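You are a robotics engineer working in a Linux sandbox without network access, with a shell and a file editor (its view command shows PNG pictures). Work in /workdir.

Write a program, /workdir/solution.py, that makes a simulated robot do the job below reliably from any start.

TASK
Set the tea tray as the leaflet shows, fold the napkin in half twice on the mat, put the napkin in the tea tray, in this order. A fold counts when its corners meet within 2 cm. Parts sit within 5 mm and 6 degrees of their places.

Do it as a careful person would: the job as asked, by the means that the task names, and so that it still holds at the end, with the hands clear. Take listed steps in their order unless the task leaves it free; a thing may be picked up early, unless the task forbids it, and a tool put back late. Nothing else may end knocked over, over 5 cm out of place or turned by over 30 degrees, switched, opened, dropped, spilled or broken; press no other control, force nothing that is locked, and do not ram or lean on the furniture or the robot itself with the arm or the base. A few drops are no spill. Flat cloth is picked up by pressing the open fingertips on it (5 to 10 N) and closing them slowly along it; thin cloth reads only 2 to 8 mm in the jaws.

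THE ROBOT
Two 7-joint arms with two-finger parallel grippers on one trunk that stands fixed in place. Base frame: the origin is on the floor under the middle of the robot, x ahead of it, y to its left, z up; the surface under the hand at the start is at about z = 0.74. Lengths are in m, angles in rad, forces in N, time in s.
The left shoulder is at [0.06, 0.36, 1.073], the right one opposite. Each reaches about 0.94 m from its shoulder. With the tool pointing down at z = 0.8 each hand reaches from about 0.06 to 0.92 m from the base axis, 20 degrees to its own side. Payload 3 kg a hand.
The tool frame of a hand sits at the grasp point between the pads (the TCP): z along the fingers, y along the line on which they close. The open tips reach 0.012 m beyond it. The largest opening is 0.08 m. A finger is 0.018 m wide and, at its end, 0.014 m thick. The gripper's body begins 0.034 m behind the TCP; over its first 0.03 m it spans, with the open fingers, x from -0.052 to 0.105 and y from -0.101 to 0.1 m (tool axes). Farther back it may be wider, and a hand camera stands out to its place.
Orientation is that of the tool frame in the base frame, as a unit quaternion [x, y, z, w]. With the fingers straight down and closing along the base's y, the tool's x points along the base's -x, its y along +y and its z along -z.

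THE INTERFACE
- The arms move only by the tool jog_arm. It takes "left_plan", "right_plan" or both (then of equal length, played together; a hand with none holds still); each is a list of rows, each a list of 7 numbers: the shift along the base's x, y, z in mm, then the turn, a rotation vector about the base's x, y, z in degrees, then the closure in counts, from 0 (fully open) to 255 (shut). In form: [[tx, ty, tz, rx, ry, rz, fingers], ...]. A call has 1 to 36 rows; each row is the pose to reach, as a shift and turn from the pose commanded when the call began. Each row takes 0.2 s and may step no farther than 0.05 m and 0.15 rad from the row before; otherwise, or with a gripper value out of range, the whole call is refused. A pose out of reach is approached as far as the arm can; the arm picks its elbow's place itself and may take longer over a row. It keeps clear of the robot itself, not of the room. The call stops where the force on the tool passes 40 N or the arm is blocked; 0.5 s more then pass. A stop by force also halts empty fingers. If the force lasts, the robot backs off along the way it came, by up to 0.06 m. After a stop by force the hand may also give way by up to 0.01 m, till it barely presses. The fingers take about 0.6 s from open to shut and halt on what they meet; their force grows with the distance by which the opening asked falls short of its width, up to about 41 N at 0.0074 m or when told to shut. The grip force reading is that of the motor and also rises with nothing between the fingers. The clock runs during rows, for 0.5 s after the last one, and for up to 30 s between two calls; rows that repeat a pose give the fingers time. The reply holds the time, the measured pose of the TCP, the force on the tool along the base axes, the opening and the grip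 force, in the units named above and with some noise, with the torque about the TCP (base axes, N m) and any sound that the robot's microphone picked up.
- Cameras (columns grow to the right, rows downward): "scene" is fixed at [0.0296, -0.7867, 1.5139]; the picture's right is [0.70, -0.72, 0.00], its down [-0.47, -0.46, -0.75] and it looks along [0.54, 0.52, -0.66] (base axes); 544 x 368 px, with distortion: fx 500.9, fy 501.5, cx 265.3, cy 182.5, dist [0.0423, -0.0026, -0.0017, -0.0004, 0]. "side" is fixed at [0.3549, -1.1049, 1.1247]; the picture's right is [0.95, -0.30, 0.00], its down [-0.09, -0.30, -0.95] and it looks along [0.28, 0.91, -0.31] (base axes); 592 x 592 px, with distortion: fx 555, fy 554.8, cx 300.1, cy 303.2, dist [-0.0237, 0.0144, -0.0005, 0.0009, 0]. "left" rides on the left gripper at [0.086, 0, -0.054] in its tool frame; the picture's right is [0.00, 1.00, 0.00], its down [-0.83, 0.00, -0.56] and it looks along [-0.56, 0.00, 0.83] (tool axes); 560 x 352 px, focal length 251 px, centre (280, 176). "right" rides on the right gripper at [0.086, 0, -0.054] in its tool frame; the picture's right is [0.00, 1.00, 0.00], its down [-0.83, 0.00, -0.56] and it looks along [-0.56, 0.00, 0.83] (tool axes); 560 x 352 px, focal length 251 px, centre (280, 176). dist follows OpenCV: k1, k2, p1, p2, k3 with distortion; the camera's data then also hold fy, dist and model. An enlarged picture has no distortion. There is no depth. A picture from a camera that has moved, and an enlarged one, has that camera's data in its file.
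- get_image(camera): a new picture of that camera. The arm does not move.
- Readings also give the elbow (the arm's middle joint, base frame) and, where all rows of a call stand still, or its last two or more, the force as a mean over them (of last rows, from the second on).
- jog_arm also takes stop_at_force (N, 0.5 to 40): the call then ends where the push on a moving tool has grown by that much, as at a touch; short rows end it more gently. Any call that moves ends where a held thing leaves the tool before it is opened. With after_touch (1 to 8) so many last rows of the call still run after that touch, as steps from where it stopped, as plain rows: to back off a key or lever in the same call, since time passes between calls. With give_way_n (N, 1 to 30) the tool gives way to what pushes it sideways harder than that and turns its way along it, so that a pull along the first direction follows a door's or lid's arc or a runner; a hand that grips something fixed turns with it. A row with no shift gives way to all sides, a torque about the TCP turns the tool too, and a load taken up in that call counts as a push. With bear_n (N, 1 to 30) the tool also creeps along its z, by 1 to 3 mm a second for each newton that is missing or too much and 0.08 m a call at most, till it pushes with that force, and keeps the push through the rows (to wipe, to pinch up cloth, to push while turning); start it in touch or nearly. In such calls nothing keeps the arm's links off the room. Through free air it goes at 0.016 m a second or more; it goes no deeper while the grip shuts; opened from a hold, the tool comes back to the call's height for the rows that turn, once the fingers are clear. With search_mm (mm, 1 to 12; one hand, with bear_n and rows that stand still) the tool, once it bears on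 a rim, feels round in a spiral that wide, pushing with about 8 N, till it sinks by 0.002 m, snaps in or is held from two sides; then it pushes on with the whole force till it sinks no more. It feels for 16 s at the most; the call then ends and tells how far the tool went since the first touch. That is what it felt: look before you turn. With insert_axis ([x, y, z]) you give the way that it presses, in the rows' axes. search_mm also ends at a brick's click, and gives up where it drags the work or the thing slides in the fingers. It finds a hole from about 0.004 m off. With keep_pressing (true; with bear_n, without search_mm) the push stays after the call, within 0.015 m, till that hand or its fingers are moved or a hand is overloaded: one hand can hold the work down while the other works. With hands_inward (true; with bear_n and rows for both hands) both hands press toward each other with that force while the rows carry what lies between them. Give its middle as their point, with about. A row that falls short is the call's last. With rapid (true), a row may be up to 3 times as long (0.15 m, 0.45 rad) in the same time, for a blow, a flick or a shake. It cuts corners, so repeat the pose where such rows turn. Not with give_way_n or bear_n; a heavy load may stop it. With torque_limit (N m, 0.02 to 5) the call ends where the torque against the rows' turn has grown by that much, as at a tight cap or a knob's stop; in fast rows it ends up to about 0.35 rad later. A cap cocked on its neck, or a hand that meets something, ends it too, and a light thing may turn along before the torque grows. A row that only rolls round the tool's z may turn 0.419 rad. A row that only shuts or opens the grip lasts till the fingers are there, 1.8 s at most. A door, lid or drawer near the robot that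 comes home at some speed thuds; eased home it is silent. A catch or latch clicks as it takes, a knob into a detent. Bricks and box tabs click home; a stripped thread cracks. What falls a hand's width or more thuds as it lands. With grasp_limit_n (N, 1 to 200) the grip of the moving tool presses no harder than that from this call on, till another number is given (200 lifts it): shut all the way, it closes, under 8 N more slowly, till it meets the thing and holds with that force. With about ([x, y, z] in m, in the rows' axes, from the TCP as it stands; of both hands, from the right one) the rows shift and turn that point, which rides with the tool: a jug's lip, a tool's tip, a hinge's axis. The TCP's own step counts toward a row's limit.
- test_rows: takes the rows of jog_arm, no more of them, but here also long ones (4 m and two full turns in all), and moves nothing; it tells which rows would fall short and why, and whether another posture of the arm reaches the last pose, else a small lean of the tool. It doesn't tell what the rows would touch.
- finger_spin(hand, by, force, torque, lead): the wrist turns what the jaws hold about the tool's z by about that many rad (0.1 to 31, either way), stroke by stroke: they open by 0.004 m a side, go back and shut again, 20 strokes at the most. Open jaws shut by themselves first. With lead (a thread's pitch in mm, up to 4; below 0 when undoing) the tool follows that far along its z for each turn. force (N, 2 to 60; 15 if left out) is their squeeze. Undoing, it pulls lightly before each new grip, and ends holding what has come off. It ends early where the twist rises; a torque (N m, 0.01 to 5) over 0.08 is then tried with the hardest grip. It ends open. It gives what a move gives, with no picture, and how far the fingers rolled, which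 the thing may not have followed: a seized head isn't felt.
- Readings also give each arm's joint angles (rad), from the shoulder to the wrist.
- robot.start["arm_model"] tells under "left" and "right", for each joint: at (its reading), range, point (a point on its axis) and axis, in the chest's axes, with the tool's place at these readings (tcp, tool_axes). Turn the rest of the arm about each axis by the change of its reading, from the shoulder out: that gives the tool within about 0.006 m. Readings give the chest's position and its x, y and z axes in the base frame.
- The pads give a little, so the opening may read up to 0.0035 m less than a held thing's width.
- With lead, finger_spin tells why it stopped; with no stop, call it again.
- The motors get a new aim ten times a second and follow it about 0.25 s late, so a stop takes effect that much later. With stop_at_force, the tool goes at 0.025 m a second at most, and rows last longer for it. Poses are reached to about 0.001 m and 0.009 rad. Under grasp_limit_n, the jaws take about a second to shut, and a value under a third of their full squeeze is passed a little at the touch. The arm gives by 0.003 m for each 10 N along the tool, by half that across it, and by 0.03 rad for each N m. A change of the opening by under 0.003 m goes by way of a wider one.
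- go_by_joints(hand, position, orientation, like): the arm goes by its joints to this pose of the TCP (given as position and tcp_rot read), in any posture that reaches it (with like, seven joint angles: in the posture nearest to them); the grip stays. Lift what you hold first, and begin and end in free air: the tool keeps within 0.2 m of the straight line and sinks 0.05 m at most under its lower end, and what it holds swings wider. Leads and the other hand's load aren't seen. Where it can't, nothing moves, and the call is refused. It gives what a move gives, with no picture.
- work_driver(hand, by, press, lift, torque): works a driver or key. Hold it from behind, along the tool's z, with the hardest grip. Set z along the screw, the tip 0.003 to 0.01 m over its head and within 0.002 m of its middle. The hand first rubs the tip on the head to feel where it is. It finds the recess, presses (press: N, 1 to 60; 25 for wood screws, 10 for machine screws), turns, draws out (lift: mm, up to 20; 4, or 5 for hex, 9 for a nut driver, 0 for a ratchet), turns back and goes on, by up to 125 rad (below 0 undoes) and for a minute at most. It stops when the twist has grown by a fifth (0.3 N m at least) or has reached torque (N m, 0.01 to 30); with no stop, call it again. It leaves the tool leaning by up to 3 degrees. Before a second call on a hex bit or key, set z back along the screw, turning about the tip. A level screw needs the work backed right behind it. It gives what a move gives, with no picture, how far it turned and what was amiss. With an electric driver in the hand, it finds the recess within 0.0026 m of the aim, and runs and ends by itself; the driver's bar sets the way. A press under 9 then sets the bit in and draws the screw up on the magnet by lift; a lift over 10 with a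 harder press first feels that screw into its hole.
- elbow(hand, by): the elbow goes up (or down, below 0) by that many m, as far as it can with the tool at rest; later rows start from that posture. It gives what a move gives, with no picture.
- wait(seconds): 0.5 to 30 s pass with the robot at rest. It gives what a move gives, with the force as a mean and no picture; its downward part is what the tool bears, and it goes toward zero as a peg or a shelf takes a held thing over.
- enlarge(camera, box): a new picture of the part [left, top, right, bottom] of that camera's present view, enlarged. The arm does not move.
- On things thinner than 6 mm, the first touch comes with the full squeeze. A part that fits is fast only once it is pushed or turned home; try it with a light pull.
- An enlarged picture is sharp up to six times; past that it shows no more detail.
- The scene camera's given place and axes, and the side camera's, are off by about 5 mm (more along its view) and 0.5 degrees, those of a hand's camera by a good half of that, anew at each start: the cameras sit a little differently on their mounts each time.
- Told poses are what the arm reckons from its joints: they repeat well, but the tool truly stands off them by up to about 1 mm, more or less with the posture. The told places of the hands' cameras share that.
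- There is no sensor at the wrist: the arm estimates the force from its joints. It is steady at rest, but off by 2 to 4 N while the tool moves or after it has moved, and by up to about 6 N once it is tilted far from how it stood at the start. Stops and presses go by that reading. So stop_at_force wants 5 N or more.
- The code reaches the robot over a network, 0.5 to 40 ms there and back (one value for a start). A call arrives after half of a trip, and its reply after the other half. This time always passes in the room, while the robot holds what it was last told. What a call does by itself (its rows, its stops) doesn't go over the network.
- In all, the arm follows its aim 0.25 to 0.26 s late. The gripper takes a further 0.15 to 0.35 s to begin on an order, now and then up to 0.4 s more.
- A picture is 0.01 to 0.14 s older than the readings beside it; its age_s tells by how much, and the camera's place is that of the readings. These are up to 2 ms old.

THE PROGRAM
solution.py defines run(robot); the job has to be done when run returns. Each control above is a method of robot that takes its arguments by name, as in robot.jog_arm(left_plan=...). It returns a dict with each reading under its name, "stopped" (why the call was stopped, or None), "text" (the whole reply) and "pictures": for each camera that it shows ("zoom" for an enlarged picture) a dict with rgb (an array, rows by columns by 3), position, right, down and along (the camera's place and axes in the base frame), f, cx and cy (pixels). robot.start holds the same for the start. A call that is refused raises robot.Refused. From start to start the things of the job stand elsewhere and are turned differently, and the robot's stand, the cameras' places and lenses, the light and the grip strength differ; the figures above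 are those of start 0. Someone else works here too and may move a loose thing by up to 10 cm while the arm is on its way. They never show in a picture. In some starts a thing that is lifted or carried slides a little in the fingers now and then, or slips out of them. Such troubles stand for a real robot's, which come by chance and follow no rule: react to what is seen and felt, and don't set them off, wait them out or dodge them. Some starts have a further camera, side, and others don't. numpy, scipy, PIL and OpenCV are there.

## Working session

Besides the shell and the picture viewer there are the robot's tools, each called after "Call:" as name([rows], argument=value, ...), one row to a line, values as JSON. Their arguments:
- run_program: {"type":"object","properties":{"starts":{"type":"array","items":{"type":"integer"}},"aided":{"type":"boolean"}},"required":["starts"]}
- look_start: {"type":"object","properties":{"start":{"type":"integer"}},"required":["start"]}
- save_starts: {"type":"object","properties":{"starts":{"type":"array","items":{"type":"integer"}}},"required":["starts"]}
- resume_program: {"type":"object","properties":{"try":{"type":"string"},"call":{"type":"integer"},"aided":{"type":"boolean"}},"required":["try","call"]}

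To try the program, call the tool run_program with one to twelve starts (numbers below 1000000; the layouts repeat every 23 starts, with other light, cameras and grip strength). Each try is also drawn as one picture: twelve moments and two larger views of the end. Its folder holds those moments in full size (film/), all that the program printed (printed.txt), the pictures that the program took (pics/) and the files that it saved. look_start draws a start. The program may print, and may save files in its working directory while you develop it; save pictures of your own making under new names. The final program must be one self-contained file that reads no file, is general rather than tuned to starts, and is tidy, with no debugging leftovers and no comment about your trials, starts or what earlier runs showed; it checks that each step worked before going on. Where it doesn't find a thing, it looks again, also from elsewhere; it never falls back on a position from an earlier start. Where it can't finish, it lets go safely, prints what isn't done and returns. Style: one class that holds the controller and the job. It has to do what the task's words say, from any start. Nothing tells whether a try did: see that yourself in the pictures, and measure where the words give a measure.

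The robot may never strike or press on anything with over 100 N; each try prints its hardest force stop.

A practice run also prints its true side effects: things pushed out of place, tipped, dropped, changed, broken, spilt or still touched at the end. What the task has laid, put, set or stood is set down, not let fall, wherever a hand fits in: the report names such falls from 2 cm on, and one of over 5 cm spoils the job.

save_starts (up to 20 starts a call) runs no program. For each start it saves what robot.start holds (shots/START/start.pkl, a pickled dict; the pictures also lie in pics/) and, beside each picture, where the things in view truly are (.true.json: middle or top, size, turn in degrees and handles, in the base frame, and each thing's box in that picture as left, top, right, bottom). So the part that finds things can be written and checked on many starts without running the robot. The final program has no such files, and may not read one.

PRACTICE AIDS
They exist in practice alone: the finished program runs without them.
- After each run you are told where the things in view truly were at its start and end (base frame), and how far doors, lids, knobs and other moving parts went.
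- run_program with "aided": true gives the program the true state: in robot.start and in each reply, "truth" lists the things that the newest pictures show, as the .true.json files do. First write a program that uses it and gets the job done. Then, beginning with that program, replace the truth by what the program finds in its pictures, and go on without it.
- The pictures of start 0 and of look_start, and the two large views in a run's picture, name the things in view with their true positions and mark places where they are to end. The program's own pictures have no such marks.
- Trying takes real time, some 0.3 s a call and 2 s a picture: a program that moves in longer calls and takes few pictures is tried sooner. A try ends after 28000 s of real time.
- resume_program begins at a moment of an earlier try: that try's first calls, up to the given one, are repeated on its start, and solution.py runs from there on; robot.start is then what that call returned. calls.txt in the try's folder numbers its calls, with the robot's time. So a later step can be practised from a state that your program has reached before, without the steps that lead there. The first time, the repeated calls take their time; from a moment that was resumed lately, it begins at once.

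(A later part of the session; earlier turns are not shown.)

```bash
cd /workdir; cat src/1_head.py src/2_motion.py
```

```text
"""Sets the tea tray, folds the napkin in half twice on the mat and lays it in the tray.

A pose is [x, y, z, yaw, lean x, lean y, opening] in metres, degrees and millimetres. The yaw points
away from the hand's camera, the fingers close across it, and the lean is the way they point.
Colours are log ratios (red/green, blue/green, brightness) measured against the table's wood.
"""
import itertools

import cv2
import numpy as np
from scipy import ndimage, optimize, signal
from scipy.spatial.transform import Rotation

HANDS = ("left", "right")
SIDE = {"left": 1, "right": -1}
OTHER = {"left": "right", "right": "left"}
UP = np.array([0.0, 0.0, 1.0])

SHOULDER = {hand: np.array([0.06, 0.36 * SIDE[hand], 1.073]) for hand in HANDS}
UPPER_ARM, FOREARM, TOOL_LENGTH, WRIST_OFFSET = 0.3266, 0.3928, 0.207, 0.088
CAMERA_PLACE = np.array([0.086, 0.0, -0.054])
CAMERA_AXES = np.array([[0, 1, 0], [-0.826, 0, -0.563], [-0.563, 0, 0.826]]).T
# Balls (x, y, z, radius) in tool axes that stand for one shut finger and for the rest of the hand.
FINGER_BALLS = np.array([[0, 0.007, 0.003, 0.010], [0, 0.014, -0.010, 0.012],
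                         [0, 0.024, -0.022, 0.015], [0, 0.038, -0.038, 0.018]])
HAND_BALLS = np.array([[0, y, -0.066, 0.032] for y in (-0.07, -0.035, 0, 0.035, 0.07)]
                      + [[-0.03, 0, -0.056, 0.022], [0.082, 0, -0.059, 0.025], [0.05, 0, -0.075, 0.03],
                         [0, 0, -0.13, 0.06], [0, 0, -0.19, 0.055], [0, 0, -0.245, 0.05]])
FINGERS = 2 * len(FINGER_BALLS)

TABLE_Z, MAT_Z, TRAY_FLOOR_Z, POCKET_RIM_Z, TRAY_RIM_Z = 0.740, 0.743, 0.746, 0.760, 0.762
LEAFLET_TOP_Z, LEAFLET_DEPTH, LEAFLET_SLOPE = 1.005, 0.195, np.radians(29)
MAT_HALF, TRAY_HALF = np.array([0.185, 0.25]), np.array([0.15, 0.14])
COMPARTMENT, COMPARTMENT_HALF = np.array([-0.038, 0.0]), np.array([0.105, 0.133])
NAPKIN, PLAID, CLOTH_Z, CELL = 0.33, 0.033, 0.745, 0.0015
MAT_COLOUR, PAPER_COLOUR = np.array([-0.28, 0.38]), np.array([-0.12, 0.22])
# The parts in the leaflet's order: radius, height and the pocket's place in the tray.
PARTS = {"tea caddy": (0.0275, 0.073, (0.107, 0.0986)),
         "sugar tin": (0.0255, 0.055, (0.107, 0.0335)),
         "milk powder tin": (0.0235, 0.051, (0.107, -0.0304)),
         "enamel cup": (0.0295, 0.062, (0.107, -0.0968))}
PART_COLOURS = dict(zip(PARTS, np.array([[-0.9, -0.1], [0.08, -1.4], [-0.12, 0.22], [1.1, 0.05]])))

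# The ways to lift the napkin and lay it down, each in a frame whose x is the way that it is drawn.
# holds: y and yaw of the hands; way: their x and height; covers: the cloth's x range and half width;
# then: the next way, with its grips (x, y, yaw); sweep: the fingers close toward the inner one.
PINCH_Z, TILTS = 0.758, (0, 11, 22, -12, -24, -32)
LAY = dict(opening=46, sweep=False, tilts=(TILTS, TILTS), flips=(0, 180), exact=True, press=False, leave=0.0, speed=0.08)
ROUGH = dict(LAY, exact=False, speed=0.15)
LAYS = {
    "rope": dict(ROUGH, holds=((0, 180),), way=((-0.43, 1.19), (-0.34, 1.08), (-0.04, 0.79), (0, 0.77)),
                 covers=(-0.43, 0.03, 0.07), then=("triangle", (0, 0, 180), (-0.39, 0, 0))),
    "triangle": dict(ROUGH, holds=((0.185, -90), (-0.185, 90)), way=((-0.27, 1.01), (-0.2, 0.94), (0, 0.77)),
                     covers=(-0.22, 0.01, 0.21), then=("sheet", (-0.19, 0, 0), (0, 0.185, -90))),
    "sheet": dict(ROUGH, holds=((0.125, -135), (-0.125, 135)), way=((-0.345, 1.08), (-0.29, 1.03), (-0.24, 0.99), (0, 0.77)),
                  press=True, covers=(-0.29, 0.03, 0.165), then=("first", (-0.13, 0.143, -90), (-0.13, -0.143, 90))),
    "first": dict(LAY, holds=((0.142, -90), (-0.142, 90)), way=((-0.2, 0.93), (-0.12, 0.87), (0, 0.765)), opening=44,
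                  covers=(-0.16, 0.01, 0.165), then=("second", (0, 0, 180), (-0.153, 0, 0))),
    "second": dict(LAY, holds=((0.0765, -90), (-0.0765, 90)), way=((-0.24, 0.94), (-0.18, 0.89), (-0.05, 0.785), (0, 0.77)),
                   covers=(-0.16, 0.01, 0.085), then=("carry", (-0.015, 0, 90)), opening=44, leave=0.012, speed=0.07,
                   tilts=((12, 4, -4, -12, 20), (21, 16)), flips=(0,)),
    "carry": dict(LAY, holds=((0, 90),), way=((-0.2, 0.99), (-0.2, 0.925), (-0.14, 0.875), (-0.04, 0.79), (0, 0.768)),
                  covers=(-0.145, 0.025, 0.085), then=None, opening=36, sweep=True, leave=0.018, speed=0.07),
}


def vec(*values):
    return np.array(values, float)


def length(v):
    return np.linalg.norm(v, axis=-1)


def normed(v):
    return v / np.maximum(length(v), 1e-9)[..., None]


def unit(degrees):
    return np.stack([np.cos(np.radians(degrees)), np.sin(np.radians(degrees))], -1)


def heading(v):
    return np.degrees(np.arctan2(v[..., 1], v[..., 0]))


def wrap(value, centre=0.0, period=360.0):
    return (value - centre + period / 2) % period - period / 2 + centre


def axes(degrees):
    """Rows: the direction at that angle and the one a quarter turn to its left."""
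    return np.array([unit(degrees), unit(degrees + 90)])


def at_height(xy, z):
    xy = np.asarray(xy, float)
    return np.concatenate([xy[..., :2], np.broadcast_to(z, xy.shape[:-1])[..., None]], -1)


def pose(xy, z, yaw=0.0, lean=(0.0, 0.0), opening=80.0):
    """One pose, or an array of them where the arguments are arrays."""
    xy, lean = np.asarray(xy, float), np.asarray(lean, float)
    return np.stack(np.broadcast_arrays(xy[..., 0], xy[..., 1], z, yaw, lean[..., 0], lean[..., 1], opening), -1)


def shifted(poses, xy=(0.0, 0.0), z=0.0, opening=None):
    result = poses + pose(xy, z, opening=0.0)
    if opening is not None:
        result[..., 6] = opening
    return result


def placed(frames, local):
    """Places (x, y, yaw) that are given in the frames (x, y, yaw), in the base frame."""
    frames, local = np.asarray(frames, float), np.asarray(local, float)
    xy = frames[..., :2] + local[..., :1] * unit(frames[..., 2]) + local[..., 1:2] * unit(frames[..., 2] + 90)
    return at_height(xy, frames[..., 2] + local[..., 2])


def pick_along(values, index):
    """From the last axis but one of the values, the entries that the index names."""
    return np.take_along_axis(values, index[..., None, None], -2)[..., 0, :]


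def grid(*ranges):
    """Every combination of the given values, as one flat array for each of them."""
    return [g.ravel() for g in np.meshgrid(*ranges, indexing="ij")]


class TeaTrayJob:
    """The controller of both arms and their cameras, and the job that they do."""

    def __init__(self, robot):
        self.robot = robot
        self.now = dict(robot.start)
        self.aim = {hand: pose((0, 0), 0) for hand in HANDS}
        self.load = {hand: None for hand in HANDS}
        self.mount = {hand: np.zeros(6) for hand in HANDS}
        self.wood = {}
        self.table = self.mat = self.mat_half = self.leaflet = self.tray = self.wall = self.tray_hand = None
        self.parts = {}
        self.napkin = np.zeros((0, 2))
        for hand in HANDS:
            self.aim[hand] = self.measured(hand)

    # ---------------------------------------------------------------- moving

    def call(self, control, **arguments):
        reply = getattr(self.robot, control)(**arguments)
        self.now.update(reply)
        return reply

    @staticmethod
    def tilt(poses):
        return Rotation.from_rotvec(np.stack([poses[..., 5], -poses[..., 4], 0 * poses[..., 4]], -1), degrees=True)

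    def turn(self, poses):
        spin = Rotation.from_rotvec(poses[..., 3, None] * UP, degrees=True)
        return self.tilt(poses) * spin * Rotation.from_quat([0, 1, 0, 0])

    def measured(self, hand):
        x, _, z = Rotation.from_quat(self.now[hand + "_tcp_rot"]).as_matrix().T
        place = self.now[hand + "_position"]
        result = pose(place, place[2], 0, normed(z[:2]) * np.degrees(np.arccos(min(1, -z[2]))), self.aim[hand][6])
        result[3] = wrap(heading(-self.tilt(result).inv().apply(x)), self.aim[hand][3])
        return result

    def width(self, hand):
        return self.now[hand + "_gripper_width"]

    @staticmethod
    def rows(start, ways, speed, spin=36.0):
        """Cuts the ways of the hands into rows of 0.2 s; all hands pass their n-th pose together."""
        keys = {hand: np.array([start[hand], *way]) for hand, way in ways.items()}
        steps = np.diff(list(keys.values()), axis=1)
        lasts = np.maximum(length(steps[..., :3]) / speed, length(steps[..., 3:6]) / spin).max(0)
        times = np.r_[0, np.cumsum(np.maximum(lasts, 0.1))]
        count = int(np.ceil(times[-1] / 0.2))
        moments = np.arange(1, count + 1) / count * times[-1]
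        return {hand: np.array([np.interp(moments, times, column) for column in key.T]).T for hand, key in keys.items()}

    def play(self, rows, **options):
        """Plays rows of poses; returns why they were stopped, or None."""
        count = len(next(iter(rows.values())))
        for first in range(0, count, 36):
            plans = {}
            for hand, poses in rows.items():
                poses = poses[first:first + 36]
                turns = self.turn(poses) * Rotation.from_quat(self.now[hand + "_tcp_rot"]).inv()
                plans[hand + "_plan"] = np.c_[1000 * (poses[:, :3] - self.now[hand + "_position"]),
                                              turns.as_rotvec(degrees=True),
                                              np.round(255 * (1 - np.clip(poses[:, 6], 0, 80) / 80))].tolist()
                self.aim[hand] = poses[-1].copy()
            stopped = self.call("jog_arm", **plans, **options)["stopped"]
            for hand in rows:
                actual = self.measured(hand)
                miss = actual - self.aim[hand]
                if stopped or "bear_n" in options or length(miss[:3]) > 0.004 or length(miss[3:6]) > 1.2:
                    self.aim[hand] = actual
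            if stopped:
                return stopped
        return None

    def move(self, ways, speed=0.21, **options):
        return self.play(self.rows(self.aim, ways, speed), **options)

    def set_fingers(self, openings, **options):
        self.play({hand: np.array([shifted(self.measured(hand), opening=opening)] * 2)
                   for hand, opening in openings.items()}, **options)

    def touch(self, hand, lowest, force=6.0):
        """Lowers the hand till it meets something; tells whether it did."""
        goal = shifted(self.aim[hand], z=lowest - self.aim[hand][2])
        return bool(self.move({hand: [goal]}, 0.018, stop_at_force=force))

    def rise(self, hands, by=0.08):
        self.move({hand: [self.within_reach(hand, shifted(self.aim[hand], z=by))] for hand in hands}, 0.12)

    # ---------------------------------------------------------------- keeping clear

    def arm(self, hand, poses):
        """The arm at each of the poses: centres and radii of its balls, and how far its joints are from their ends."""
        tool = self.turn(poses).as_matrix()
        local = np.tile(np.r_[FINGER_BALLS, FINGER_BALLS, HAND_BALLS], (len(poses), 1, 1))
        local[:, :FINGERS, 1] += np.maximum(poses[:, 6:] / 2000, PARTS[self.load[hand]][0] if self.load[hand] else 0)
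        local[:, :FINGERS // 2, 1] *= -1
        centres = poses[:, None, :3] + local[..., :3] @ tool.transpose(0, 2, 1)

        along = tool[:, :, 2]
        flange = poses[:, :3] - TOOL_LENGTH * along
        forearm = normed((flange - SHOULDER[hand]) * [1, 1, 0])
        for _ in range(3):
            outward = normed(forearm - along * (forearm * along).sum(1, keepdims=True))
            wrist = flange - WRIST_OFFSET * outward
            span = wrist - SHOULDER[hand]
            reach, level = length(span), normed(span * [1, 1, 0])
            opened = np.clip((UPPER_ARM ** 2 + reach ** 2 - FOREARM ** 2) / (2 * UPPER_ARM * reach), -1, 1)
            raised = (np.arcsin(span[:, 2] / reach) + np.arccos(opened))[:, None]
            elbow = SHOULDER[hand] + UPPER_ARM * (level * np.cos(raised) + UP * np.sin(raised))
            slope = np.arctan2((wrist - elbow)[:, 2], ((wrist - elbow) * level).sum(1)) - np.radians(12.1)
            forearm = level * np.cos(slope)[:, None] + UP * np.sin(slope)[:, None]
        across = np.cross(UP, level)
        links = [elbow + share * (wrist - elbow) + side * half * across for side in (-1, 1)
                 for share, half in ((0, 0.06), (0.33, 0.04), (0.66, 0.035), (1, 0.035))]
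        links.append((elbow + SHOULDER[hand]) / 2)

        twist = SIDE[hand] * (poses[:, 3] - heading(self.tilt(poses).inv().apply(outward)))
        bend = np.degrees(np.arccos(np.clip((forearm * along).sum(1), -1, 1)))
        inward = np.degrees(slope - np.arctan2(along[:, 2], (along * level).sum(1)))
        angles = np.minimum.reduce([twist + 203, 113 - twist, bend - 9, inward + 3])
        joints = np.minimum.reduce([0.712 - reach, reach - 0.215, 0.002 * angles])
        radii = np.r_[local[0, :, 3], np.full(len(links), 0.062)]
        return np.concatenate([centres, np.stack(links, 1)], 1), radii, joints

    @staticmethod
    def outside(*distances):
        """Distance from a body, given the distances beyond its faces, which meet at right angles."""
        distances = np.array(np.broadcast_arrays(*distances))
        return np.sqrt((np.maximum(distances, 0) ** 2).sum(0)) + np.minimum(distances.max(0), 0)

    def room(self, points, skip=()):
        """Distance of the points from the wall, the leaflet, the tray and the parts."""
        gaps = [np.full(points.shape[:-1], 1.0)]
        if self.wall is not None:
            gaps.append(abs(self.wall) - np.sign(self.wall) * points[..., 1])
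        if self.leaflet is not None:
            front, side = np.moveaxis((points[..., :2] - self.leaflet[:2]) @ axes(self.leaflet[2]).T, -1, 0)
            face = front * np.cos(LEAFLET_SLOPE) + (points[..., 2] - TABLE_Z) * np.sin(LEAFLET_SLOPE)
            section = np.maximum.reduce([face, -front - LEAFLET_DEPTH, points[..., 2] - LEAFLET_TOP_Z])
            gaps.append(self.outside(section, abs(side) - self.leaflet[3]) - 0.004)
        if self.tray is not None and "tray" not in skip:
            local = (points[..., :2] - self.tray[:2]) @ axes(self.tray[2]).T
            beyond, hollow = abs(local) - TRAY_HALF, (COMPARTMENT_HALF - abs(local - COMPARTMENT)).min(-1)
            gaps.append(np.maximum(self.outside(beyond[..., 0], beyond[..., 1], points[..., 2] - TRAY_RIM_Z), hollow))
        for name, foot in self.parts.items():
            if name not in skip and name not in self.load.values():
                radius, height, _ = PARTS[name]
                gaps.append(self.outside(length(points[..., :2] - foot[:2]) - radius, points[..., 2] - foot[2] - height))
        return np.min(gaps, 0)

    def slack(self, poses, skip=()):
        """For poses of one hand or of both, the least room that is left, in metres; below zero they can't be taken."""
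        gaps, balls = [], []
        for hand, own in poses.items():
            centres, radii, joints = self.arm(hand, own.reshape(-1, 7))
            floor = (centres[:, FINGERS:, 2] - radii[FINGERS:]).min(1) - MAT_Z
            gaps += [joints, floor + 0.008, (self.room(centres, skip) - radii).min(1)]
            balls.append((centres.astype(np.float32), radii))
        if len(balls) == 2:
            (a, a_radii), (b, b_radii) = balls
            squares = (a * a).sum(2)[:, :, None] + (b * b).sum(2)[:, None] - 2 * a @ b.transpose(0, 2, 1)
            gaps.append((np.sqrt(np.maximum(squares, 0)) - a_radii[:, None] - b_radii).min((1, 2)))
        shape = max((own.shape[:-1] for own in poses.values()), key=np.prod)
        return np.min(np.broadcast_arrays(*gaps), 0).reshape(shape)

    def within_reach(self, hand, wanted):
        """The pose, moved toward the shoulder or away from it as far as the arm needs."""
        inward = normed(SHOULDER[hand][:2] - wanted[:2])
        steps = np.linspace(-0.12, 0.12, 25)
        options = shifted(wanted, steps[:, None] * inward)
        return options[np.argmax(np.minimum(self.arm(hand, options)[2], 0.008) - 0.1 * abs(steps))]

    def rest(self, hand):
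        return pose((0.47, 0.33 * SIDE[hand]), 1.12, -45 * SIDE[hand], opening=self.aim[hand][6])

    def travel(self, goals, speed=0.21, low=0.85, skip=()):
        """Takes the hands to their goals by the quickest clear way, going sideways no lower than `low`."""
        def arch(hand, height, by_rest):
            start, goal = self.aim[hand], goals[hand]
            if length(goal[:2] - start[:2]) < 0.015 and abs(goal[3] - start[3]) < 10 and height == low:
                return [start, (start + goal) / 2, goal, goal]
            ends = [self.within_reach(hand, shifted(end, z=height - end[2])) if end[2] < height else end
                    for end in (start, goal)]
            middle = self.rest(hand) if by_rest else self.within_reach(hand, (ends[0] + ends[1]) / 2)
            return [ends[0], middle, ends[1], goal]

        orders = [[list(goals)]] + ([[[hand], [OTHER[hand]]] for hand in HANDS] if len(goals) == 2 else [])
        ends = {hand: np.array([self.aim[hand], goals.get(hand, self.aim[hand])]) for hand in HANDS}
        wanted = min(0.02, self.slack(ends, skip).min() - 0.002)
        options = []
        for by_rest, height, order in itertools.product((False, True), (low, 0.92, 1.0, 1.07, 1.15), orders):
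            place, least, count = dict(self.aim), 1.0, 0
            stages = [{hand: arch(hand, max(height, low), by_rest) for hand in group} for group in order]
            for ways in stages:
                rows = self.rows(place, ways, 0.1, 25)
                least = min(least, self.slack({**place, **rows}, skip).min())
                count += len(next(iter(rows.values())))
                place.update({hand: way[-1] for hand, way in ways.items()})
            options.append((count + 6000 * max(0, wanted - least), least, stages))
            if least >= wanted:
                break
        _, least, stages = min(options, key=lambda option: option[0])
        if least < min(wanted, 0) - 0.006:
            idle = [hand for hand in HANDS if hand not in goals and self.aim[hand][6] > 0]
            if not idle:
                raise RuntimeError("there is no clear way for the arms")
            return self.travel({**goals, idle[0]: self.rest(idle[0])}, speed, low, skip)
        for ways in stages:
            stopped = self.move(ways, speed)
            if stopped:
                return stopped
        for hand in goals:
            self.untwist(hand)
        return None

    def untwist(self, hand):
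        """Brings the elbow of a raised and empty arm back up where the first and third joints have wound apart."""
        joints = vec(*self.now[hand + "_joint angles"])
        if abs(joints[2]) > 0.4 and self.aim[hand][2] > 1.0 and self.aim[hand][6] > 0:
            like = joints * [0, 1, 0, 1, 0, 1, 1]
            like[0] = np.radians(heading(self.aim[hand] - np.r_[SHOULDER[hand], np.zeros(4)]))
            try:
                self.call("go_by_joints", hand=hand, position=self.now[hand + "_position"],
                          orientation=self.now[hand + "_tcp_rot"], like=like.tolist())
            except self.robot.Refused:
                self.call("elbow", hand=hand, by=0.1)
```

```bash
cd /workdir; cat src/7_cloth.py src/7_fold.py src/8_run.py
```

```text
    # ---------------------------------------------------------------- planning a lay

    def assignments(self, name):
        """The ways to give the holds of a lay to the hands."""
        return [(self.tray_hand,)] if name == "carry" else list(itertools.permutations(HANDS, len(LAYS[name]["holds"])))

    @staticmethod
    def handy(hand, xy, yaw):
        """The yaw, taken round to where the wrist has its range at that place."""
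        return wrap(yaw, heading(xy - SHOULDER[hand][:2]) - 45 * SIDE[hand])

    @staticmethod
    def crowding(room, wanted=0.015):
        return 20 * np.maximum(wanted - room, 0) + 200 * np.maximum(min(wanted, 0) - room, 0)

    def pinches(self, name, hold, hand, grips, wanted=0.015):
        """The poses, by flip and tilt, in which the hand can take the grips (x, y, yaw), and what each costs."""
        lay, xy = LAYS[name], grips[..., None, None, :2]
        tilts, flips = vec(*lay["tilts"][hold]), vec(*lay["flips"])[:, None]
        yaw = self.handy(hand, xy, grips[..., None, None, 2] + flips)
        poses = pose(xy, PINCH_Z, yaw, tilts[:, None] * unit(yaw), lay["opening"])
        return poses, self.crowding(self.slack({hand: poses}), wanted) + 0.0002 * ((tilts - tilts[0]) ** 2 + flips)

    def footprint(self, name, sites):
        """Points of the napkin as it lies after the lay at these sites."""
        back, front, half = LAYS[name]["covers"]
        x, y = grid(np.linspace(back, front, 5), np.linspace(-half, half, 5))
        return placed(sites[..., None, :], np.c_[x, y, 0 * x])[..., :2]

    def sites(self, name):
        """The best frames (x, y, yaw) for a lay, with their costs: on the mat, clear of things, good for the next grips."""
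        lay = LAYS[name]
        to_end = (-np.mean(lay["covers"][:2]), 0, 0)
        if name == "carry":
            return placed(placed(self.tray, [[*COMPARTMENT, turn] for turn in (90, -90)]), to_end), np.zeros(2)
        x, y, yaw = grid(np.linspace(-0.12, 0.08, 11), np.linspace(-0.15, 0.15, 11), np.arange(0, 360, 15))
        sites = placed(placed(self.mat, np.c_[x, y, yaw]), to_end)
        cloth = self.footprint(name, sites)
        overhang = np.maximum((abs((cloth - self.mat[:2]) @ axes(self.mat[2]).T) - self.mat_half).max(-1) + 0.015, 0)
        off_table = np.maximum(self.table[0] - cloth, cloth - self.table[1]).max(-1)
        room = np.minimum(self.room(at_height(cloth, CLOTH_Z + 0.01)), -off_table).min(-1)
        costs = ((6 if lay["exact"] else 2) * (overhang.max(-1) + 3 * overhang.mean(-1))
                 + 0.5 * self.crowding(room, 0.04) + 0.3 * np.hypot(x, y))
        best = np.argsort(costs)[:1500]
        sites, costs = sites[best], costs[best]
        costs += self.ease(name, placed(sites[:, None], [(0, *hold) for hold in lay["holds"]]), 0.015 if lay["exact"] else -0.04)
        best = np.argsort(costs)[:700]
        sites, costs = sites[best], costs[best]
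        costs += 1.5 * self.ease(lay["then"][0], placed(sites[:, None], lay["then"][1:]), 0.028)
        best = np.argsort(costs)[:220]
        return sites[best], costs[best]

    def ease(self, name, grips, wanted):
        """What it costs to have the hands just over each of these sets of grips."""
        costs = []
        for hands in self.assignments(name):
            chosen, total = {}, 0
            for hold, hand in enumerate(hands):
                poses, own = self.pinches(name, hold, hand, grips[:, hold], wanted)
                own = own.reshape(len(grips), -1)
                chosen[hand], total = pick_along(poses.reshape(len(grips), -1, 7), own.argmin(1)), total + own.min(1)
            costs.append(total + 0.5 * self.crowding(self.slack(chosen), 0))
        return np.min(costs, 0)

    def leaned(self, hand, poses, tilts):
        """The poses, each with the lean that suits it best, and what they cost; near the mat level tips are best."""
        along = [tilt * unit(poses[..., 3]) for tilt in tilts]
        outward = normed(poses[..., :2] - SHOULDER[hand][:2])
        leans = np.stack(along + [along[0] + angle * outward for angle in (12, 22, 32, 44)], -2)
        options = pose(poses[..., None, :2], poses[..., None, 2], poses[..., None, 3], leans, 0)
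        uneven = abs((leans * unit(options[..., 3] + 90)).sum(-1)) * (options[..., 2] < 0.78)
        costs = self.crowding(self.slack({hand: options})) + 0.0001 * length(leans - along[0][..., None, :]) ** 2 + 0.02 * uneven
        return pick_along(options, costs.argmin(-1)), costs.min(-1)

    def plan_lay(self, name, choices):
        """The best of the choices (cost, grips) for a lay: its site and each hand's poses from the pinch on; or None."""
        lay, options = LAYS[name], []
        if not choices:
            return None
        sites, site_costs = self.sites(name)
        for (cost, grips), hands in itertools.product(choices, self.assignments(name)):
            starts, start_costs = self.first_poses(name, hands, grips)
            if start_costs.min() > 1.2:
                continue
            swing = wrap(sites[:, 2] - 90 - heading(grips[-1, :2] - grips[0, :2])) if len(hands) == 2 else 0 * site_costs
            totals, ways = (cost + site_costs + 2e-5 * swing ** 2)[:, None, None] + start_costs, []
            for hold, hand in enumerate(hands):
                aside, yaw = lay["holds"][hold]
                places = placed(sites[:, None], [(x, aside, yaw) for x, _ in lay["way"]])[:, None]
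                twist = wrap(sites[:, 2] + yaw - grips[hold, 2] - swing)
                first = starts[hand][:, 0, 3] if hold == 0 else starts[hand][0, :, 3]
                yaws = (first + (swing + twist)[:, None])[..., None]
                if len(hands) == 1:
                    yaws = self.handy(hand, places[..., -1:, :2], yaws)
                way, costs = self.leaned(hand, pose(places, vec(*lay["way"])[:, 1], yaws), lay["tilts"][hold])
                totals = totals + np.expand_dims(costs.max(-1), 2 - hold)
                ways.append(way)
            if len(hands) == 2:
                both = np.broadcast_arrays(ways[0][:, :, None], ways[1][:, None])
                totals += self.crowding(self.slack(dict(zip(hands, both))).min(-1), 0.008)
            for site, *flips in np.transpose(np.unravel_index(np.argsort(totals, None)[:8], totals.shape)):
                options.append((totals[(site, *flips)], sites[site], grips,
                                {hand: [starts[hand][tuple(flips)], *ways[hold][site, flips[hold]]] for hold, hand in enumerate(hands)}))
        plans = []
        for cost, site, grips, ways in sorted(options, key=lambda option: option[0])[:16]:
            ways = self.lifted(name, ways)
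            rows = self.rows({hand: way[0] for hand, way in ways.items()}, ways, 0.1, 30)
            plans.append(dict(cost=cost + self.crowding(self.slack(rows).min(), 0.005), site=site, grips=grips, ways=ways))
        return min((plan for plan in plans if plan["cost"] < 7), key=lambda plan: plan["cost"], default=None)

    def first_poses(self, name, hands, grips):
        """The best poses for taking the grips, and their costs, by the flip of the first hand and of the second."""
        poses, costs = {}, 0
        for hold, hand in enumerate(hands):
            own, own_costs = self.pinches(name, hold, hand, grips[hold])
            poses[hand] = own[:, None, :, None] if hold == 0 else own[None, :, None, :]
            costs = costs + (own_costs[:, None, :, None] if hold == 0 else own_costs[None, :, None, :])
        shape = (*costs.shape[:2], -1)
        poses = {hand: np.broadcast_to(own, (*costs.shape, 7)).reshape(*shape, 7) for hand, own in poses.items()}
        costs = costs.reshape(shape) + self.crowding(self.slack(poses), 0.004)
        return {hand: pick_along(own, costs.argmin(-1)) for hand, own in poses.items()}, costs.min(-1)

    def lifted(self, name, ways):
        """The ways with the poses that lead from the pinch up to where the napkin hangs, turning about the hands' middle."""
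        ends = np.array([way[:2] for way in ways.values()])
        middles, spans = ends[..., :2].mean(0), ends[0, :, :2] - ends[-1, :, :2]
        swing = wrap(heading(spans[1]) - heading(spans[0]))
        shares = vec(0, 0, 0.2, 0.4, 0.6, 0.8)
        heights = vec(0.2, 0.9, 1, 1, 1, 1) if LAYS[name]["exact"] else vec(0.1, 0.4, 0.7, 0.9, 1, 1)
        line = np.interp(shares, (0, 1), length(spans))[:, None] * unit(heading(spans[0]) + shares * swing)
        result = {}
        for hold, (hand, way) in enumerate(ways.items()):
            xy = middles[0] + shares[:, None] * (middles[1] - middles[0]) + (0.5 - hold) * line
            poses = pose(xy, way[0][2] + heights * (way[1][2] - way[0][2]), way[0][3] + shares * (way[1][3] - way[0][3]))
            result[hand] = np.array([way[0], *self.leaned(hand, poses, [way[0][4:6] @ unit(way[0][3])])[0], *way[1:]])
        return result

    # ---------------------------------------------------------------- handling the napkin

    def lay(self, name, cloth, choices):
        """Pinches the napkin by the best of the choices, lifts it and lays it down; tells whether it touched it."""
        plan = self.plan_lay(name, choices)
        if not plan:
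            return False
        lay, ways = LAYS[name], plan["ways"]
        sweeps = {hand: lay["sweep"] * lay["opening"] / 2000 * unit(grip[2] - yaw)
                  for hand, grip, (_, yaw) in zip(ways, plan["grips"], lay["holds"])}
        self.travel({**{hand: self.rest(hand) for hand in HANDS},
                     **{hand: self.within_reach(hand, shifted(way[0], z=0.095)) for hand, way in ways.items()}}, low=0.86)
        downs, bare = {}, set()
        for hand, way in ways.items():
            near = self.flatten(self.picture(hand), way[0][:2], 0.2)
            offset = self.offset(cloth, near, way[0][:2], lay["exact"])
            if offset is None:
                return True
            downs[hand] = shifted(way[0], offset + sweeps[hand])
            pads = placed(downs[hand][[0, 1, 3]], [(0, side * (0.005 + lay["opening"] / 2000), 0) for side in (-1, 1)])
            if not (self.read(near, pads[None, :, :2])[..., 0] > 0.5).any():
                bare.add(hand)
        if self.pinch(downs, sweeps, bare):
            self.move({hand: way[1:] for hand, way in ways.items()}, lay["speed"])
            self.napkin = self.footprint(name, plan["site"])
        self.let_go(list(ways), lay["leave"] * unit(plan["site"][2]), lay["press"])
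        return True

    def offset(self, cloth, near, at, exact):
        """How far from `at` a close view shows that spot of the napkin; None if the napkin has been moved."""
        steps = np.arange(-0.045, 0.046, 0.003)
        offsets = np.stack(grid(steps, steps), -1)
        shows, red = np.nan_to_num(self.read(cloth, at + offsets[None])[0]).T
        score, place = self.fit_patch(near, vec(*at, 0), offsets, red, shows, ((0.006, 2), (0.0012, 0.5)))
        if score > 0.55:
            return place[:2] - at
        there = np.nanmean(self.read(near, at + 0.3 * offsets[None])[..., 0]) > 0.3
        return np.zeros(2) if there and not exact else None

    def skimming(self, poses, gap):
        """The poses at the height where the fingertips pass that far above the mat."""
        along, across = (np.radians(abs((poses[..., 4:6] * unit(poses[..., 3] + turn)).sum(-1))) for turn in (0, 90))
        tips = 0.012 * np.cos(np.hypot(along, across)) + 0.009 * np.sin(along) + (0.014 + poses[..., 6] / 2000) * np.sin(across)
        return shifted(poses, z=MAT_Z + tips + gap - poses[..., 2])

    def pinch(self, downs, sweeps, bare):
        """Presses the open fingers on the cloth and closes them along it; tells whether all hands hold it.

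        The hands in `bare` stand astride a narrow end, and close just above the mat.
        """
        for attempt in range(3):
            self.move({hand: [self.skimming(down, 0.05), self.skimming(down, 0.012)] for hand, down in downs.items()}, 0.1)
            for hand, down in downs.items():
                self.touch(hand, self.skimming(down, 0.0015 - 0.0004 * attempt if hand in bare else -0.003)[2], 5)
            shares = np.r_[0, np.linspace(0, 1, 8), 1]
            rows = {hand: shifted(self.aim[hand], -shares[:, None] * sweeps[hand], opening=(1 - shares) * down[6])
                    for hand, down in downs.items()}
            pressing = {hand: own for hand, own in rows.items() if hand not in bare}
            if pressing and not self.play(pressing, bear_n=7, insert_axis=[0, 0, -1], grasp_limit_n=200):
                rows = {hand: own for hand, own in rows.items() if hand in bare}
            for hand, own in rows.items():
                own[:, 2] = max(self.aim[hand][2], self.skimming(own[0], 0.0007)[2])
                own[:, 6] = np.minimum(own[:, 6], 1000 * self.width(hand))
            if rows:
                self.play(rows, grasp_limit_n=200)
            downs = {hand: shifted(down, opening=down[6] + 5) for hand, down in downs.items() if not self.has_cloth(hand)}
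            if not downs:
                return True
            self.move({hand: [shifted(self.aim[hand], z=0.02)] for hand in downs}, 0.06)
        return False

    def has_cloth(self, hand):
        return 0.0008 < self.width(hand) < 0.02

    def let_go(self, hands, shift, press):
        """Opens the hands, if asked to with the tips on the cloth so that they spread its pleat, and takes them up."""
        shares = np.r_[np.linspace(0, 1, 6), 1]
        rows = {hand: shifted(self.aim[hand], shares[:, None] * shift, opening=46 * shares) for hand in hands}
        if press:
            rows = {hand: self.skimming(own, 0.0009) for hand, own in rows.items()}
            self.move({hand: [own[0]] for hand, own in rows.items()}, 0.03)
        self.play(rows)
        self.rise(hands, 0.09)

    # ---------------------------------------------------------------- spreading the napkin out

    def spread_out(self):
        """Works the napkin open till the middles of two opposite edges lie clear; returns the view of it."""
        for _ in range(14):
            cloth = self.look_at_napkin()
            if self.middles(cloth):
                return cloth
            any(self.lay(name, cloth, choices) for name, choices in self.ways_to_open(cloth))
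        raise RuntimeError("the napkin could not be spread out")

    def ways_to_open(self, cloth):
        """The lays that may open the napkin further, the most promising first, each with its choices of grips."""
        def grip(at, inward):
            return vec(*(at + 0.036 * inward), heading(inward))

        corners = [dict(corner, grip=grip(corner["at"], normed(corner["edges"].sum(0))), cost=4 * (0.9 - corner["score"]))
                   for corner in cloth["corners"] if corner["score"] > 0.68]
        pairs = []
        for mixed, plain in itertools.permutations(corners, 2):
            differ = mixed["begins"] != plain["begins"]
            if np.ptp(mixed["begins"]) > 0 and differ.sum() == 1 and length(mixed["at"] - plain["at"]) < NAPKIN + 0.02:
                grips = np.array([mixed["grip"], plain["grip"]])
                pairs.append((mixed["cost"] + plain["cost"], grips if differ[1] else grips[::-1]))

        hull = cv2.convexHull(cloth["inside"].astype(np.float32))[:, 0].astype(float)
        spans = length(hull[:, None] - hull)
        ends = hull[list(np.unravel_index(spans.argmax(), spans.shape))]
        across = unit(heading(ends[1] - ends[0]) + 90)
        apex = hull[np.argmax(abs((hull - ends[0]) @ across))]
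        tips = [grip(tip, normed(cloth["inside"][length(cloth["inside"] - tip) < 0.05].mean(0) - tip)) for tip in (*ends, apex)]
        diagonal = spans.max() > 0.39
        if diagonal:
            sides = [(corner["cost"] + 0.4, corner["grip"]) for corner in corners
                     if 0.12 < length(corner["at"] - ends).min() and length(corner["at"] - ends).max() < NAPKIN + 0.02]
            if not sides and abs((apex - ends[0]) @ across) > 0.17:
                sides = [(1.0, tips[2])]
            for (cost, side), end in itertools.product(sides, tips[:2]):
                bulk_on_right = (end[:2] - side[:2]) @ unit(side[2] + 90) > 0
                pairs.append((cost, np.array([side, end] if bulk_on_right else [end, side])))
        if cloth["area"] > 0.55 * NAPKIN ** 2:
            left, right = (np.outer(hull[..., 0], hull[..., 1]) * sign for sign in (1, -1))
            cross = left + right.T
            triangles = cross[:, :, None] + cross[None] + cross.T[:, None]
            i, j = np.unravel_index(np.argmax(triangles.max(2) - triangles.min(2)), cross.shape)
            quad = []
            for tip in hull[[i, triangles[i, j].argmin(), j, triangles[i, j].argmax()]]:
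                clean = [(corner["cost"], corner["grip"]) for corner in corners if length(corner["at"] - tip) < 0.03]
                quad.append(clean[0] if clean else (1.0, grip(tip, normed(cloth["inside"].mean(0) - tip))))
            pairs = [(a[0] + b[0], np.array([b[1], a[1]])) for a, b in zip(quad, quad[1:] + quad[:1])]
        yield "sheet", sorted(pairs, key=lambda pair: pair[0])[:4]
        if diagonal:
            yield "triangle", [(0, np.array(tips[:2])), (0, np.array(tips[1::-1]))]
        singles = [(corner["cost"], corner["grip"]) for corner in corners] + [(1.5, tip) for tip in tips]
        yield "rope", [(cost, own[None]) for cost, own in singles]
        inner = cloth["inside"][np.argsort(length(cloth["inside"] - vec(0.55, self.mat[1])))[len(cloth["inside"]) // 20]]
        yield "rope", [(0, vec(*inner, yaw)[None]) for yaw in (0, 60, 120)]

    def middles(self, cloth):
        """The choices of grips for the first fold: the middles of two opposite edges, where these lie flat."""
        found = []
        for corner, edge in itertools.product(cloth["corners"], (0, 1)):
            points = corner["walks"][edge]
            if len(points) > 6:
                found.append((points[5], normed(points[6] - points[4]) @ axes(90 - 180 * edge)))
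        choices = []
        for (a, a_in), (b, b_in) in itertools.permutations(found, 2):
            across = normed(b - a)
            if cloth["area"] > 0.85 * NAPKIN ** 2 and length(b - a) > NAPKIN - 0.025 and min(across @ a_in, -across @ b_in) > 0.97:
                choices.append((0, np.array([[*(a + 0.022 * a_in), heading(a_in)], [*(b + 0.022 * b_in), heading(b_in)]])))
        return choices
    def run(self):
        self.survey()
        self.set_tray()


def run(robot):
    TeaTrayJob(robot).run()
```

```bash
cd /workdir; cat src/3_see.py src/6_cloth_see.py; cat dev/tail.py
```

```text
    # ---------------------------------------------------------------- pictures

    def picture(self, hand, around=None):
        """A picture of that hand's camera, enlarged to the points `around` if there are any."""
        tool = Rotation.from_quat(self.now[hand + "_tcp_rot"]).as_matrix()
        box = None
        if around is not None:
            nominal = dict(hand=hand, tool=tool, position=self.now[hand + "_position"] + tool @ CAMERA_PLACE,
                           axes=tool @ CAMERA_AXES, f=251.0, centre=vec(280, 176))
            pixels = self.pixels(nominal, np.reshape(around, (-1, 3)))
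            box = np.r_[np.maximum(pixels.min(0), 0), np.minimum(pixels.max(0), [560, 352])].astype(int)
        if box is None or min(box[2:] - box[:2]) < 30:
            raw = self.call("get_image", camera=hand)["pictures"][hand]
        else:
            raw = self.call("enlarge", camera=hand, box=box.tolist())["pictures"]["zoom"]
        return self.develop(hand, raw)

    def develop(self, hand, raw):
        rgb = np.asarray(raw["rgb"], np.float32)
        logs = np.log(cv2.GaussianBlur(rgb, (0, 0), 0.9) + 4)
        colour = np.dstack([logs[..., 0] - logs[..., 1], logs[..., 2] - logs[..., 1], logs[..., 1]])
        if hand not in self.wood:
            woody = colour[(abs(colour[..., 0] - 0.18) < 0.16) & (abs(colour[..., 1] + 0.47) < 0.25)]
            self.wood[hand] = np.median(woody[woody[:, 2] > np.percentile(woody[:, 2], 40)], 0)
        picture = dict(hand=hand, tool=Rotation.from_quat(self.now[hand + "_tcp_rot"]).as_matrix(),
                       position=vec(*raw["position"]), axes=np.array([raw["right"], raw["down"], raw["along"]]).T,
                       f=raw["f"], centre=vec(raw["cx"], raw["cy"]), rgb=rgb, colour=colour - self.wood[hand])
        balls = []
        for side in HANDS:
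            place = shifted(self.measured(side), opening=1000 * self.width(side))
            centres, radii, _ = self.arm(side, place[None])
            count = FINGERS if side == hand else None
            balls.append(np.c_[centres[0], np.minimum(1.5 * radii, radii + 0.015)][:count])
            if self.load[side]:
                radius, height, _ = PARTS[self.load[side]]
                balls.append([[*(place[:3] - UP * drop), 1.45 * radius] for drop in (0, height - 0.025)])
        picture["clear"] = ~self.hidden(picture, np.concatenate(balls))
        return picture

    def hidden(self, picture, balls):
        """The pixels that the balls (x, y, z, radius) cover."""
        height, width = picture["rgb"].shape[:2]
        origin, rays = self.rays(picture, np.stack(np.meshgrid(np.arange(2, width, 4), np.arange(2, height, 4)), -1))
        offsets = balls[:, :3] - origin
        depths = normed(rays) @ offsets.T
        covered = (depths > 0) & (length(offsets) ** 2 - depths ** 2 < balls[:, 3] ** 2)
        return cv2.resize(covered.any(-1).astype(np.uint8), (width, height), interpolation=cv2.INTER_NEAREST) > 0

    def camera(self, picture):
        """The camera's place and axes, corrected for how it sits on its mount."""
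        mount, tool = self.mount[picture["hand"]], picture["tool"]
        return picture["position"] + tool @ mount[:3], Rotation.from_rotvec(tool @ mount[3:]).as_matrix() @ picture["axes"]

    def pixels(self, picture, points):
        origin, frame = self.camera(picture)
        local = (points - origin) @ frame
        return local[..., :2] / np.maximum(local[..., 2:], 1e-3) * picture["f"] + picture["centre"]

    def rays(self, picture, pixels):
        origin, frame = self.camera(picture)
        return origin, at_height((pixels - picture["centre"]) / picture["f"], 1.0) @ frame.T

    def on_plane(self, picture, pixels, z):
        origin, rays = self.rays(picture, pixels)
        return origin[:2] + rays[..., :2] * ((z - origin[2]) / np.minimum(rays[..., 2], -1e-3))[..., None]

    def sample(self, picture, layer, points):
        """The layer's values where the points (rows by columns) show; NaN where they are out of sight."""
        pixels = (self.pixels(picture, points) - 0.5).astype(np.float32)
        values = cv2.remap(layer.astype(np.float32), pixels, None, cv2.INTER_LINEAR, borderMode=cv2.BORDER_REPLICATE)
        values[cv2.remap(picture["clear"].astype(np.uint8), pixels, None, cv2.INTER_NEAREST) == 0] = np.nan
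        return values

    @staticmethod
    def plane(centre, half, step, z, angle=0.0):
        """A level grid of points; its first index runs along `angle`."""
        offsets = np.stack(np.meshgrid(*[np.arange(-h, h + step / 2, step) for h in half], indexing="ij"), -1)
        return at_height(centre[:2] + offsets @ axes(angle), z)

    @staticmethod
    def blobs(mask, least=1):
        """The connected parts of a mask, the largest first."""
        count, labels, stats, _ = cv2.connectedComponentsWithStats(mask.astype(np.uint8))
        order = 1 + np.argsort(-stats[1:count, cv2.CC_STAT_AREA])
        return [labels == label for label in order if stats[label, cv2.CC_STAT_AREA] >= least]

    @staticmethod
    def morph(mask, operation, radius):
        disc = cv2.getStructuringElement(cv2.MORPH_ELLIPSE, (2 * int(radius) + 1,) * 2)
        return cv2.morphologyEx(mask.astype(np.uint8), operation, disc) > 0

    @staticmethod
    def outline(place, half, count=40):
        """Points along the sides of a rectangle at place (x, y, yaw), and their outward normals."""
        frame, along = axes(place[2]), np.linspace(-0.93, 0.93, count)[:, None]
        sides = [(sign * frame[i], half[i], half[1 - i] * frame[1 - i]) for i in (0, 1) for sign in (1, -1)]
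        return (np.concatenate([place[:2] + distance * normal + along * side for normal, distance, side in sides]),
                np.repeat([side[0] for side in sides], count, 0))

    def viewpoint(self, hand, target, cover, height, other):
        """A pose from which the hand's camera looks down on the target from about that height and sees the `cover`."""
        yaw, lean, aside = grid(np.arange(-210, 211, 15), (-30, -22, -12, 0), np.linspace(-0.4, 0.4, 9))
        skew = np.degrees(np.arctan(aside)) - 23 - lean
        poses = pose((0, 0), 0, yaw, lean[:, None] * unit(yaw))
        eye, tool = at_height(target[:2] - (aside * height)[:, None] * unit(yaw), TABLE_Z + height), self.turn(poses)
        poses[:, :3] = eye - tool.apply(CAMERA_PLACE)
        local = (cover - eye[:, None]) @ (tool.as_matrix() @ CAMERA_AXES)
        right, down = abs(local[..., 0]) / local[..., 2], local[..., 1] / local[..., 2]
        unseen = np.maximum.reduce([right - 1.08, abs(down) - 0.68, np.minimum(-down - 0.33, right - 0.3), 0 * down])
        cost = (4 * np.maximum(0.025 - self.slack({hand: poses, OTHER[hand]: other}), 0) + 0.012 * (aside / 0.2) ** 2
                + 0.0001 * (skew ** 2 + abs(yaw - self.aim[hand][3])) + 0.03 * length(poses[:, :3] - self.aim[hand][:3])
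                + unseen.max(1))
        return cost.min(), poses[np.argmin(cost)]

    def view(self, hands, target, cover, height, enlarged=True):
        """Looks down on the target and the points round it with the hand that suits best; the other steps aside."""
        options, cover = [], at_height(cover, MAT_Z)
        for hand in hands:
            other = OTHER[hand]
            aside = {other: self.rest(other)} if length(self.aim[other][:2] - target[:2]) < 0.42 else {}
            if aside and length(aside[other][:2] - target[:2]) < 0.42:
                aside[other][2] += 0.08
            cost, goal = self.viewpoint(hand, target, cover, height, aside.get(other, self.aim[other]))
            options.append((cost, hand, {hand: shifted(goal, opening=0 if self.load[hand] else 80), **aside}))
        _, hand, goals = min(options, key=lambda option: option[0])
        self.travel(goals)
        return self.picture(hand, cover if enlarged else None)
    # ---------------------------------------------------------------- seeing the napkin

    def flatten(self, picture, centre, half):
        """The picture laid on the mat: where it shows the napkin, and how red that is there."""
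        points = self.plane(centre, (half, half), CELL, CLOTH_Z)
        shows = self.sample(picture, self.napkin_pixels(picture), points)
        red = self.sample(picture, np.clip(picture["colour"][..., 0] + 0.1, 0, 0.9), points)
        return dict(points=points[..., :2], layers=np.dstack([shows, red]))

    def look_at_napkin(self, hands=HANDS, height=0.48):
        """A view of the whole napkin from above, with its outline and the corners that lie clear."""
        for attempt in range(6):
            if not len(self.napkin):
                self.search(attempt)
                continue
            middle = (self.napkin.min(0) + self.napkin.max(0)) / 2
            ring = unit(np.arange(0, 360, 15))
            cover = self.napkin[np.argmax(self.napkin @ ring.T, 0)] + (0.05 + 0.02 * attempt) * ring
            cloth = self.flatten(self.view(hands, middle, cover, height + 0.025 * attempt), middle, 0.4)
            shows = cloth["layers"][..., 0]
            pieces = self.blobs((shows > 0.5) & (self.room(at_height(cloth["points"], 0.78), ["tray"]) > 0.004), 1500)
            self.napkin = cloth["points"][pieces[0]][::40] if pieces else np.zeros((0, 2))
            if not pieces:
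                continue
            if attempt >= 2 or not (self.morph(pieces[0], cv2.MORPH_DILATE, 3) & np.isnan(shows)).any():
                return self.describe(cloth, ndimage.binary_fill_holes(pieces[0]))
        raise RuntimeError("the napkin was not found")

    def describe(self, cloth, mask):
        shows = cloth["layers"][..., 0]
        shows[...] = np.where(np.isnan(shows), np.nan, mask)
        cloth.update(inside=cloth["points"][mask], area=mask.sum() * CELL ** 2, tips=self.tips(cloth))
        corners = [self.fit_corner(cloth, *tip) for tip in cloth["tips"]]
        cloth["corners"] = []
        for corner in sorted(corners, key=lambda corner: -corner["score"]):
            if corner["score"] > 0.55 and all(length(corner["at"] - other["at"]) > 0.02 for other in cloth["corners"]):
                corner["walks"] = [self.walk(cloth, corner, edge) for edge in (0, 1)]
                cloth["corners"].append(corner)
        return cloth

    def tips(self, cloth):
        """The points at which the outline juts out, each with the direction that leads into the cloth."""
        shows, radius = cloth["layers"][..., 0], int(0.024 / CELL)
        mask = shows > 0.5
        disc = cv2.getStructuringElement(cv2.MORPH_ELLIPSE, (2 * radius + 1,) * 2) / (np.pi * radius ** 2)
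        share = cv2.filter2D(np.nan_to_num(shows), -1, disc)
        rim = mask & ~self.morph(mask, cv2.MORPH_ERODE, 1) & (share < 0.4)
        inside, tips = cloth["points"][mask], []
        for point in cloth["points"][rim][np.argsort(share[rim])]:
            if all(length(point - tip) > 0.025 for tip, _ in tips):
                tips.append((point, normed(inside[length(inside - point) < 0.04].mean(0) - point)))
        return tips[:12]

    @staticmethod
    def read(cloth, points):
        """The view's layers at points of the mat, given as rows by columns."""
        cells = ((points - cloth["points"][0, 0]) / CELL).astype(np.float32)
        return cv2.remap(cloth["layers"], cells[..., 1], cells[..., 0], cv2.INTER_LINEAR, borderValue=(np.nan,) * 4)

    @staticmethod
    def plaid(material):
        """How red the napkin is at these places, measured from its white corner."""
        white = np.clip(0.5 + (PLAID / 6 - abs(wrap(material - PLAID / 6, 0, PLAID))) / 0.003, 0, 1)
        return (1 - 0.7 * white[..., 0]) * (1 - 0.7 * white[..., 1])

    def fit_patch(self, cloth, place, offsets, red, inside, stages):
        """Moves a patch, given as offsets from a place (x, y, angle), to where it fits best: (score, place)."""
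        known = np.isfinite(inside)
        plain = inside > 0.5
        red = normed(red[plain] - red[plain].mean())
        for reach, swing in stages:
            places = place + np.stack(grid(*[np.linspace(-r, r, 7) for r in (*np.broadcast_to(reach, 2), swing)]), -1)
            places[:, :2] = place[:2] + (places[:, :2] - place[:2]) @ axes(place[2])
            points = places[:, None, :2] + offsets[:, :1] * unit(places[:, 2])[:, None] + offsets[:, 1:] * unit(places[:, 2] + 90)[:, None]
            shows, seen = np.moveaxis(self.read(cloth, points), -1, 0)
            seen = np.nan_to_num(seen[:, plain], nan=0.45)
            wrong = np.nan_to_num(abs(shows - inside), nan=0.3)
            scores = normed(seen - seen.mean(1, keepdims=True)) @ red - wrong[:, plain].mean(1)
            if (known & ~plain).any():
                scores -= 0.8 * wrong[:, known & ~plain].mean(1)
            place = places[np.argmax(scores)]
        return scores.max(), place

    def fit_corner(self, cloth, tip, inward):
        """The napkin's corner that fits a tip best: its place, its two edges and where in the plaid they begin."""
        steps = np.r_[-0.009, -0.006, -0.003, np.arange(0.002, 0.047, 0.003)]
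        offsets = np.stack(grid(steps, steps), -1)
        inside = (offsets > 0).all(1).astype(float)
        fits = []
        for begins in itertools.product((0, PLAID / 3), repeat=2):
            fits.append((*self.fit_patch(cloth, vec(*tip, heading(inward) - 45), offsets, self.plaid(offsets + begins), inside,
                                         ((0.006, 21), (0.002, 6))), begins))
        score, place, begins = max(fits, key=lambda fit: fit[0])
        return dict(score=score, at=place[:2], edges=axes(place[2]), begins=vec(*begins))

    def walk(self, cloth, corner, edge, bare=True):
        """Follows one edge of a corner check by check while it lies flat; returns its points, one for each check."""
        inward = 1 - 2 * edge
        along, across = grid(np.arange(-0.03, 0.003, 0.003), np.r_[-0.009, -0.006, -0.003, np.arange(0.002, 0.036, 0.003)])
        red = self.plaid(np.c_[along, across] + corner["begins"][::inward])
        inside = np.where(across > 0, 1, 0 if bare else np.nan)
        place, points = vec(*corner["at"], heading(corner["edges"][edge])), [corner["at"]]
        for _ in range(9):
            guess = place + vec(*(PLAID * unit(place[2])), 0)
            score, place = self.fit_patch(cloth, guess, np.c_[along, inward * across], red, inside, ((0.006, 12), (0.0015, 4)))
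            if score < 0.55:
                break
            points.append(place[:2])
        return np.array(points)



# ======== development tail
import pickle, traceback, time as _time
np.set_printoptions(precision=4,suppress=True,linewidth=200)
def _log(*a): open('log.txt','a').write(' '.join(map(str,a))+'\n')
def _fmt(v):
    if isinstance(v,np.ndarray): return str(np.round(v,4).tolist()) if v.size<=10 else f'<{v.shape}>'
    if isinstance(v,dict): return '<pic>' if 'rgb' in v else '<cloth>' if 'layers' in v else '{'+', '.join(f'{k}:{_fmt(x)}' for k,x in v.items())+'}'
    if isinstance(v,(list,tuple)): return '['+', '.join(map(_fmt,v[:8]))+']'
    if isinstance(v,(float,np.floating)): return f'{v:.4f}'
    return str(v)
_depth=[0]; _T={}; _n=[0]; _stack=[]
def _trace(name):
    f=getattr(TeaTrayJob,name)
    def g(s,*a,**k):
        _log(f"{s.now['time']:6.1f} #{getattr(s,'_calls',0)} "+'  '*_depth[0]+name,_fmt(a),_fmt(k) if k else ''); _depth[0]+=1; _stack.append(name)
        try: r=f(s,*a,**k)
        finally: _depth[0]-=1; _stack.pop()
        if r is not None: _log('        '+'  '*_depth[0]+'-> '+name,_fmt(r))
        return r
    setattr(TeaTrayJob,name,g)
_call=TeaTrayJob.call
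def _call2(s,control,**k):
    r=_call(s,control,**k); s._calls=getattr(s,'_calls',0)+1
    for t in r.get('truth') or []: _T[t['name']+('T' if 'top' in t else '')]=t
    hs=[h for h in HANDS if h+'_plan' in k]
    if control=='jog_arm':
        extra=[l for l in r['text'].split('\n') if not l.startswith(('time','left_','right_','chest','stops so far')) and 'joints allow' not in l and 'head pan' not in l and l.strip()]
        if extra or 'bear_n' in k or 'grasp_limit_n' in k:
            _log('          '+'  '*_depth[0]+'.',' '.join(f"{h[0]}{s.now[h+'_position']} F{s.now[h+'_force']} w{s.width(h)} g{s.now[h+'_finger_force']}" for h in hs),' / '.join('touch' if 'as much as' in e else e[:200] for e in extra))
    return r
TeaTrayJob.call=_call2
_pic=TeaTrayJob.picture
def _pic2(s,hand,around=None):
    p=_pic(s,hand,around); _n[0]+=1
    name=f"p{_n[0]:03d}_{'_'.join(_stack[-2:])}"
    st={k:v for k,v in s.__dict__.items() if k not in('robot','now')}; st['now']={k:v for k,v in s.now.items() if k not in('pictures','truth','arm_model')}
    pickle.dump((dict(p,rgb=p['rgb'].astype(np.uint8),colour=p['colour'].astype(np.float16)),st,dict(_T)),open(name+'.pkl','wb'))
    t=_T.get('napkin'); _log('          '+'  '*_depth[0]+'pic',name,hand,(f"open {t['lies_open']} {t['own_corners']}" if t and CLOTH_LOG else ''))
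    return p
TeaTrayJob.picture=_pic2
CLOTH_LOG=False
for _name in 'survey set_tray seat search look_at_tray tray_is_set pick put insert release'.split(): _trace(_name)
def run(robot):
    job=TeaTrayJob(robot)
    try: job.run()
    except Exception as e: _log(''.join(l for l in traceback.format_tb(e.__traceback__) if ', in g\n' not in l)[-900:],repr(e)); print(repr(e))
    _log('END',job.now['time'],_fmt(job.parts),_fmt(job.tray))
```

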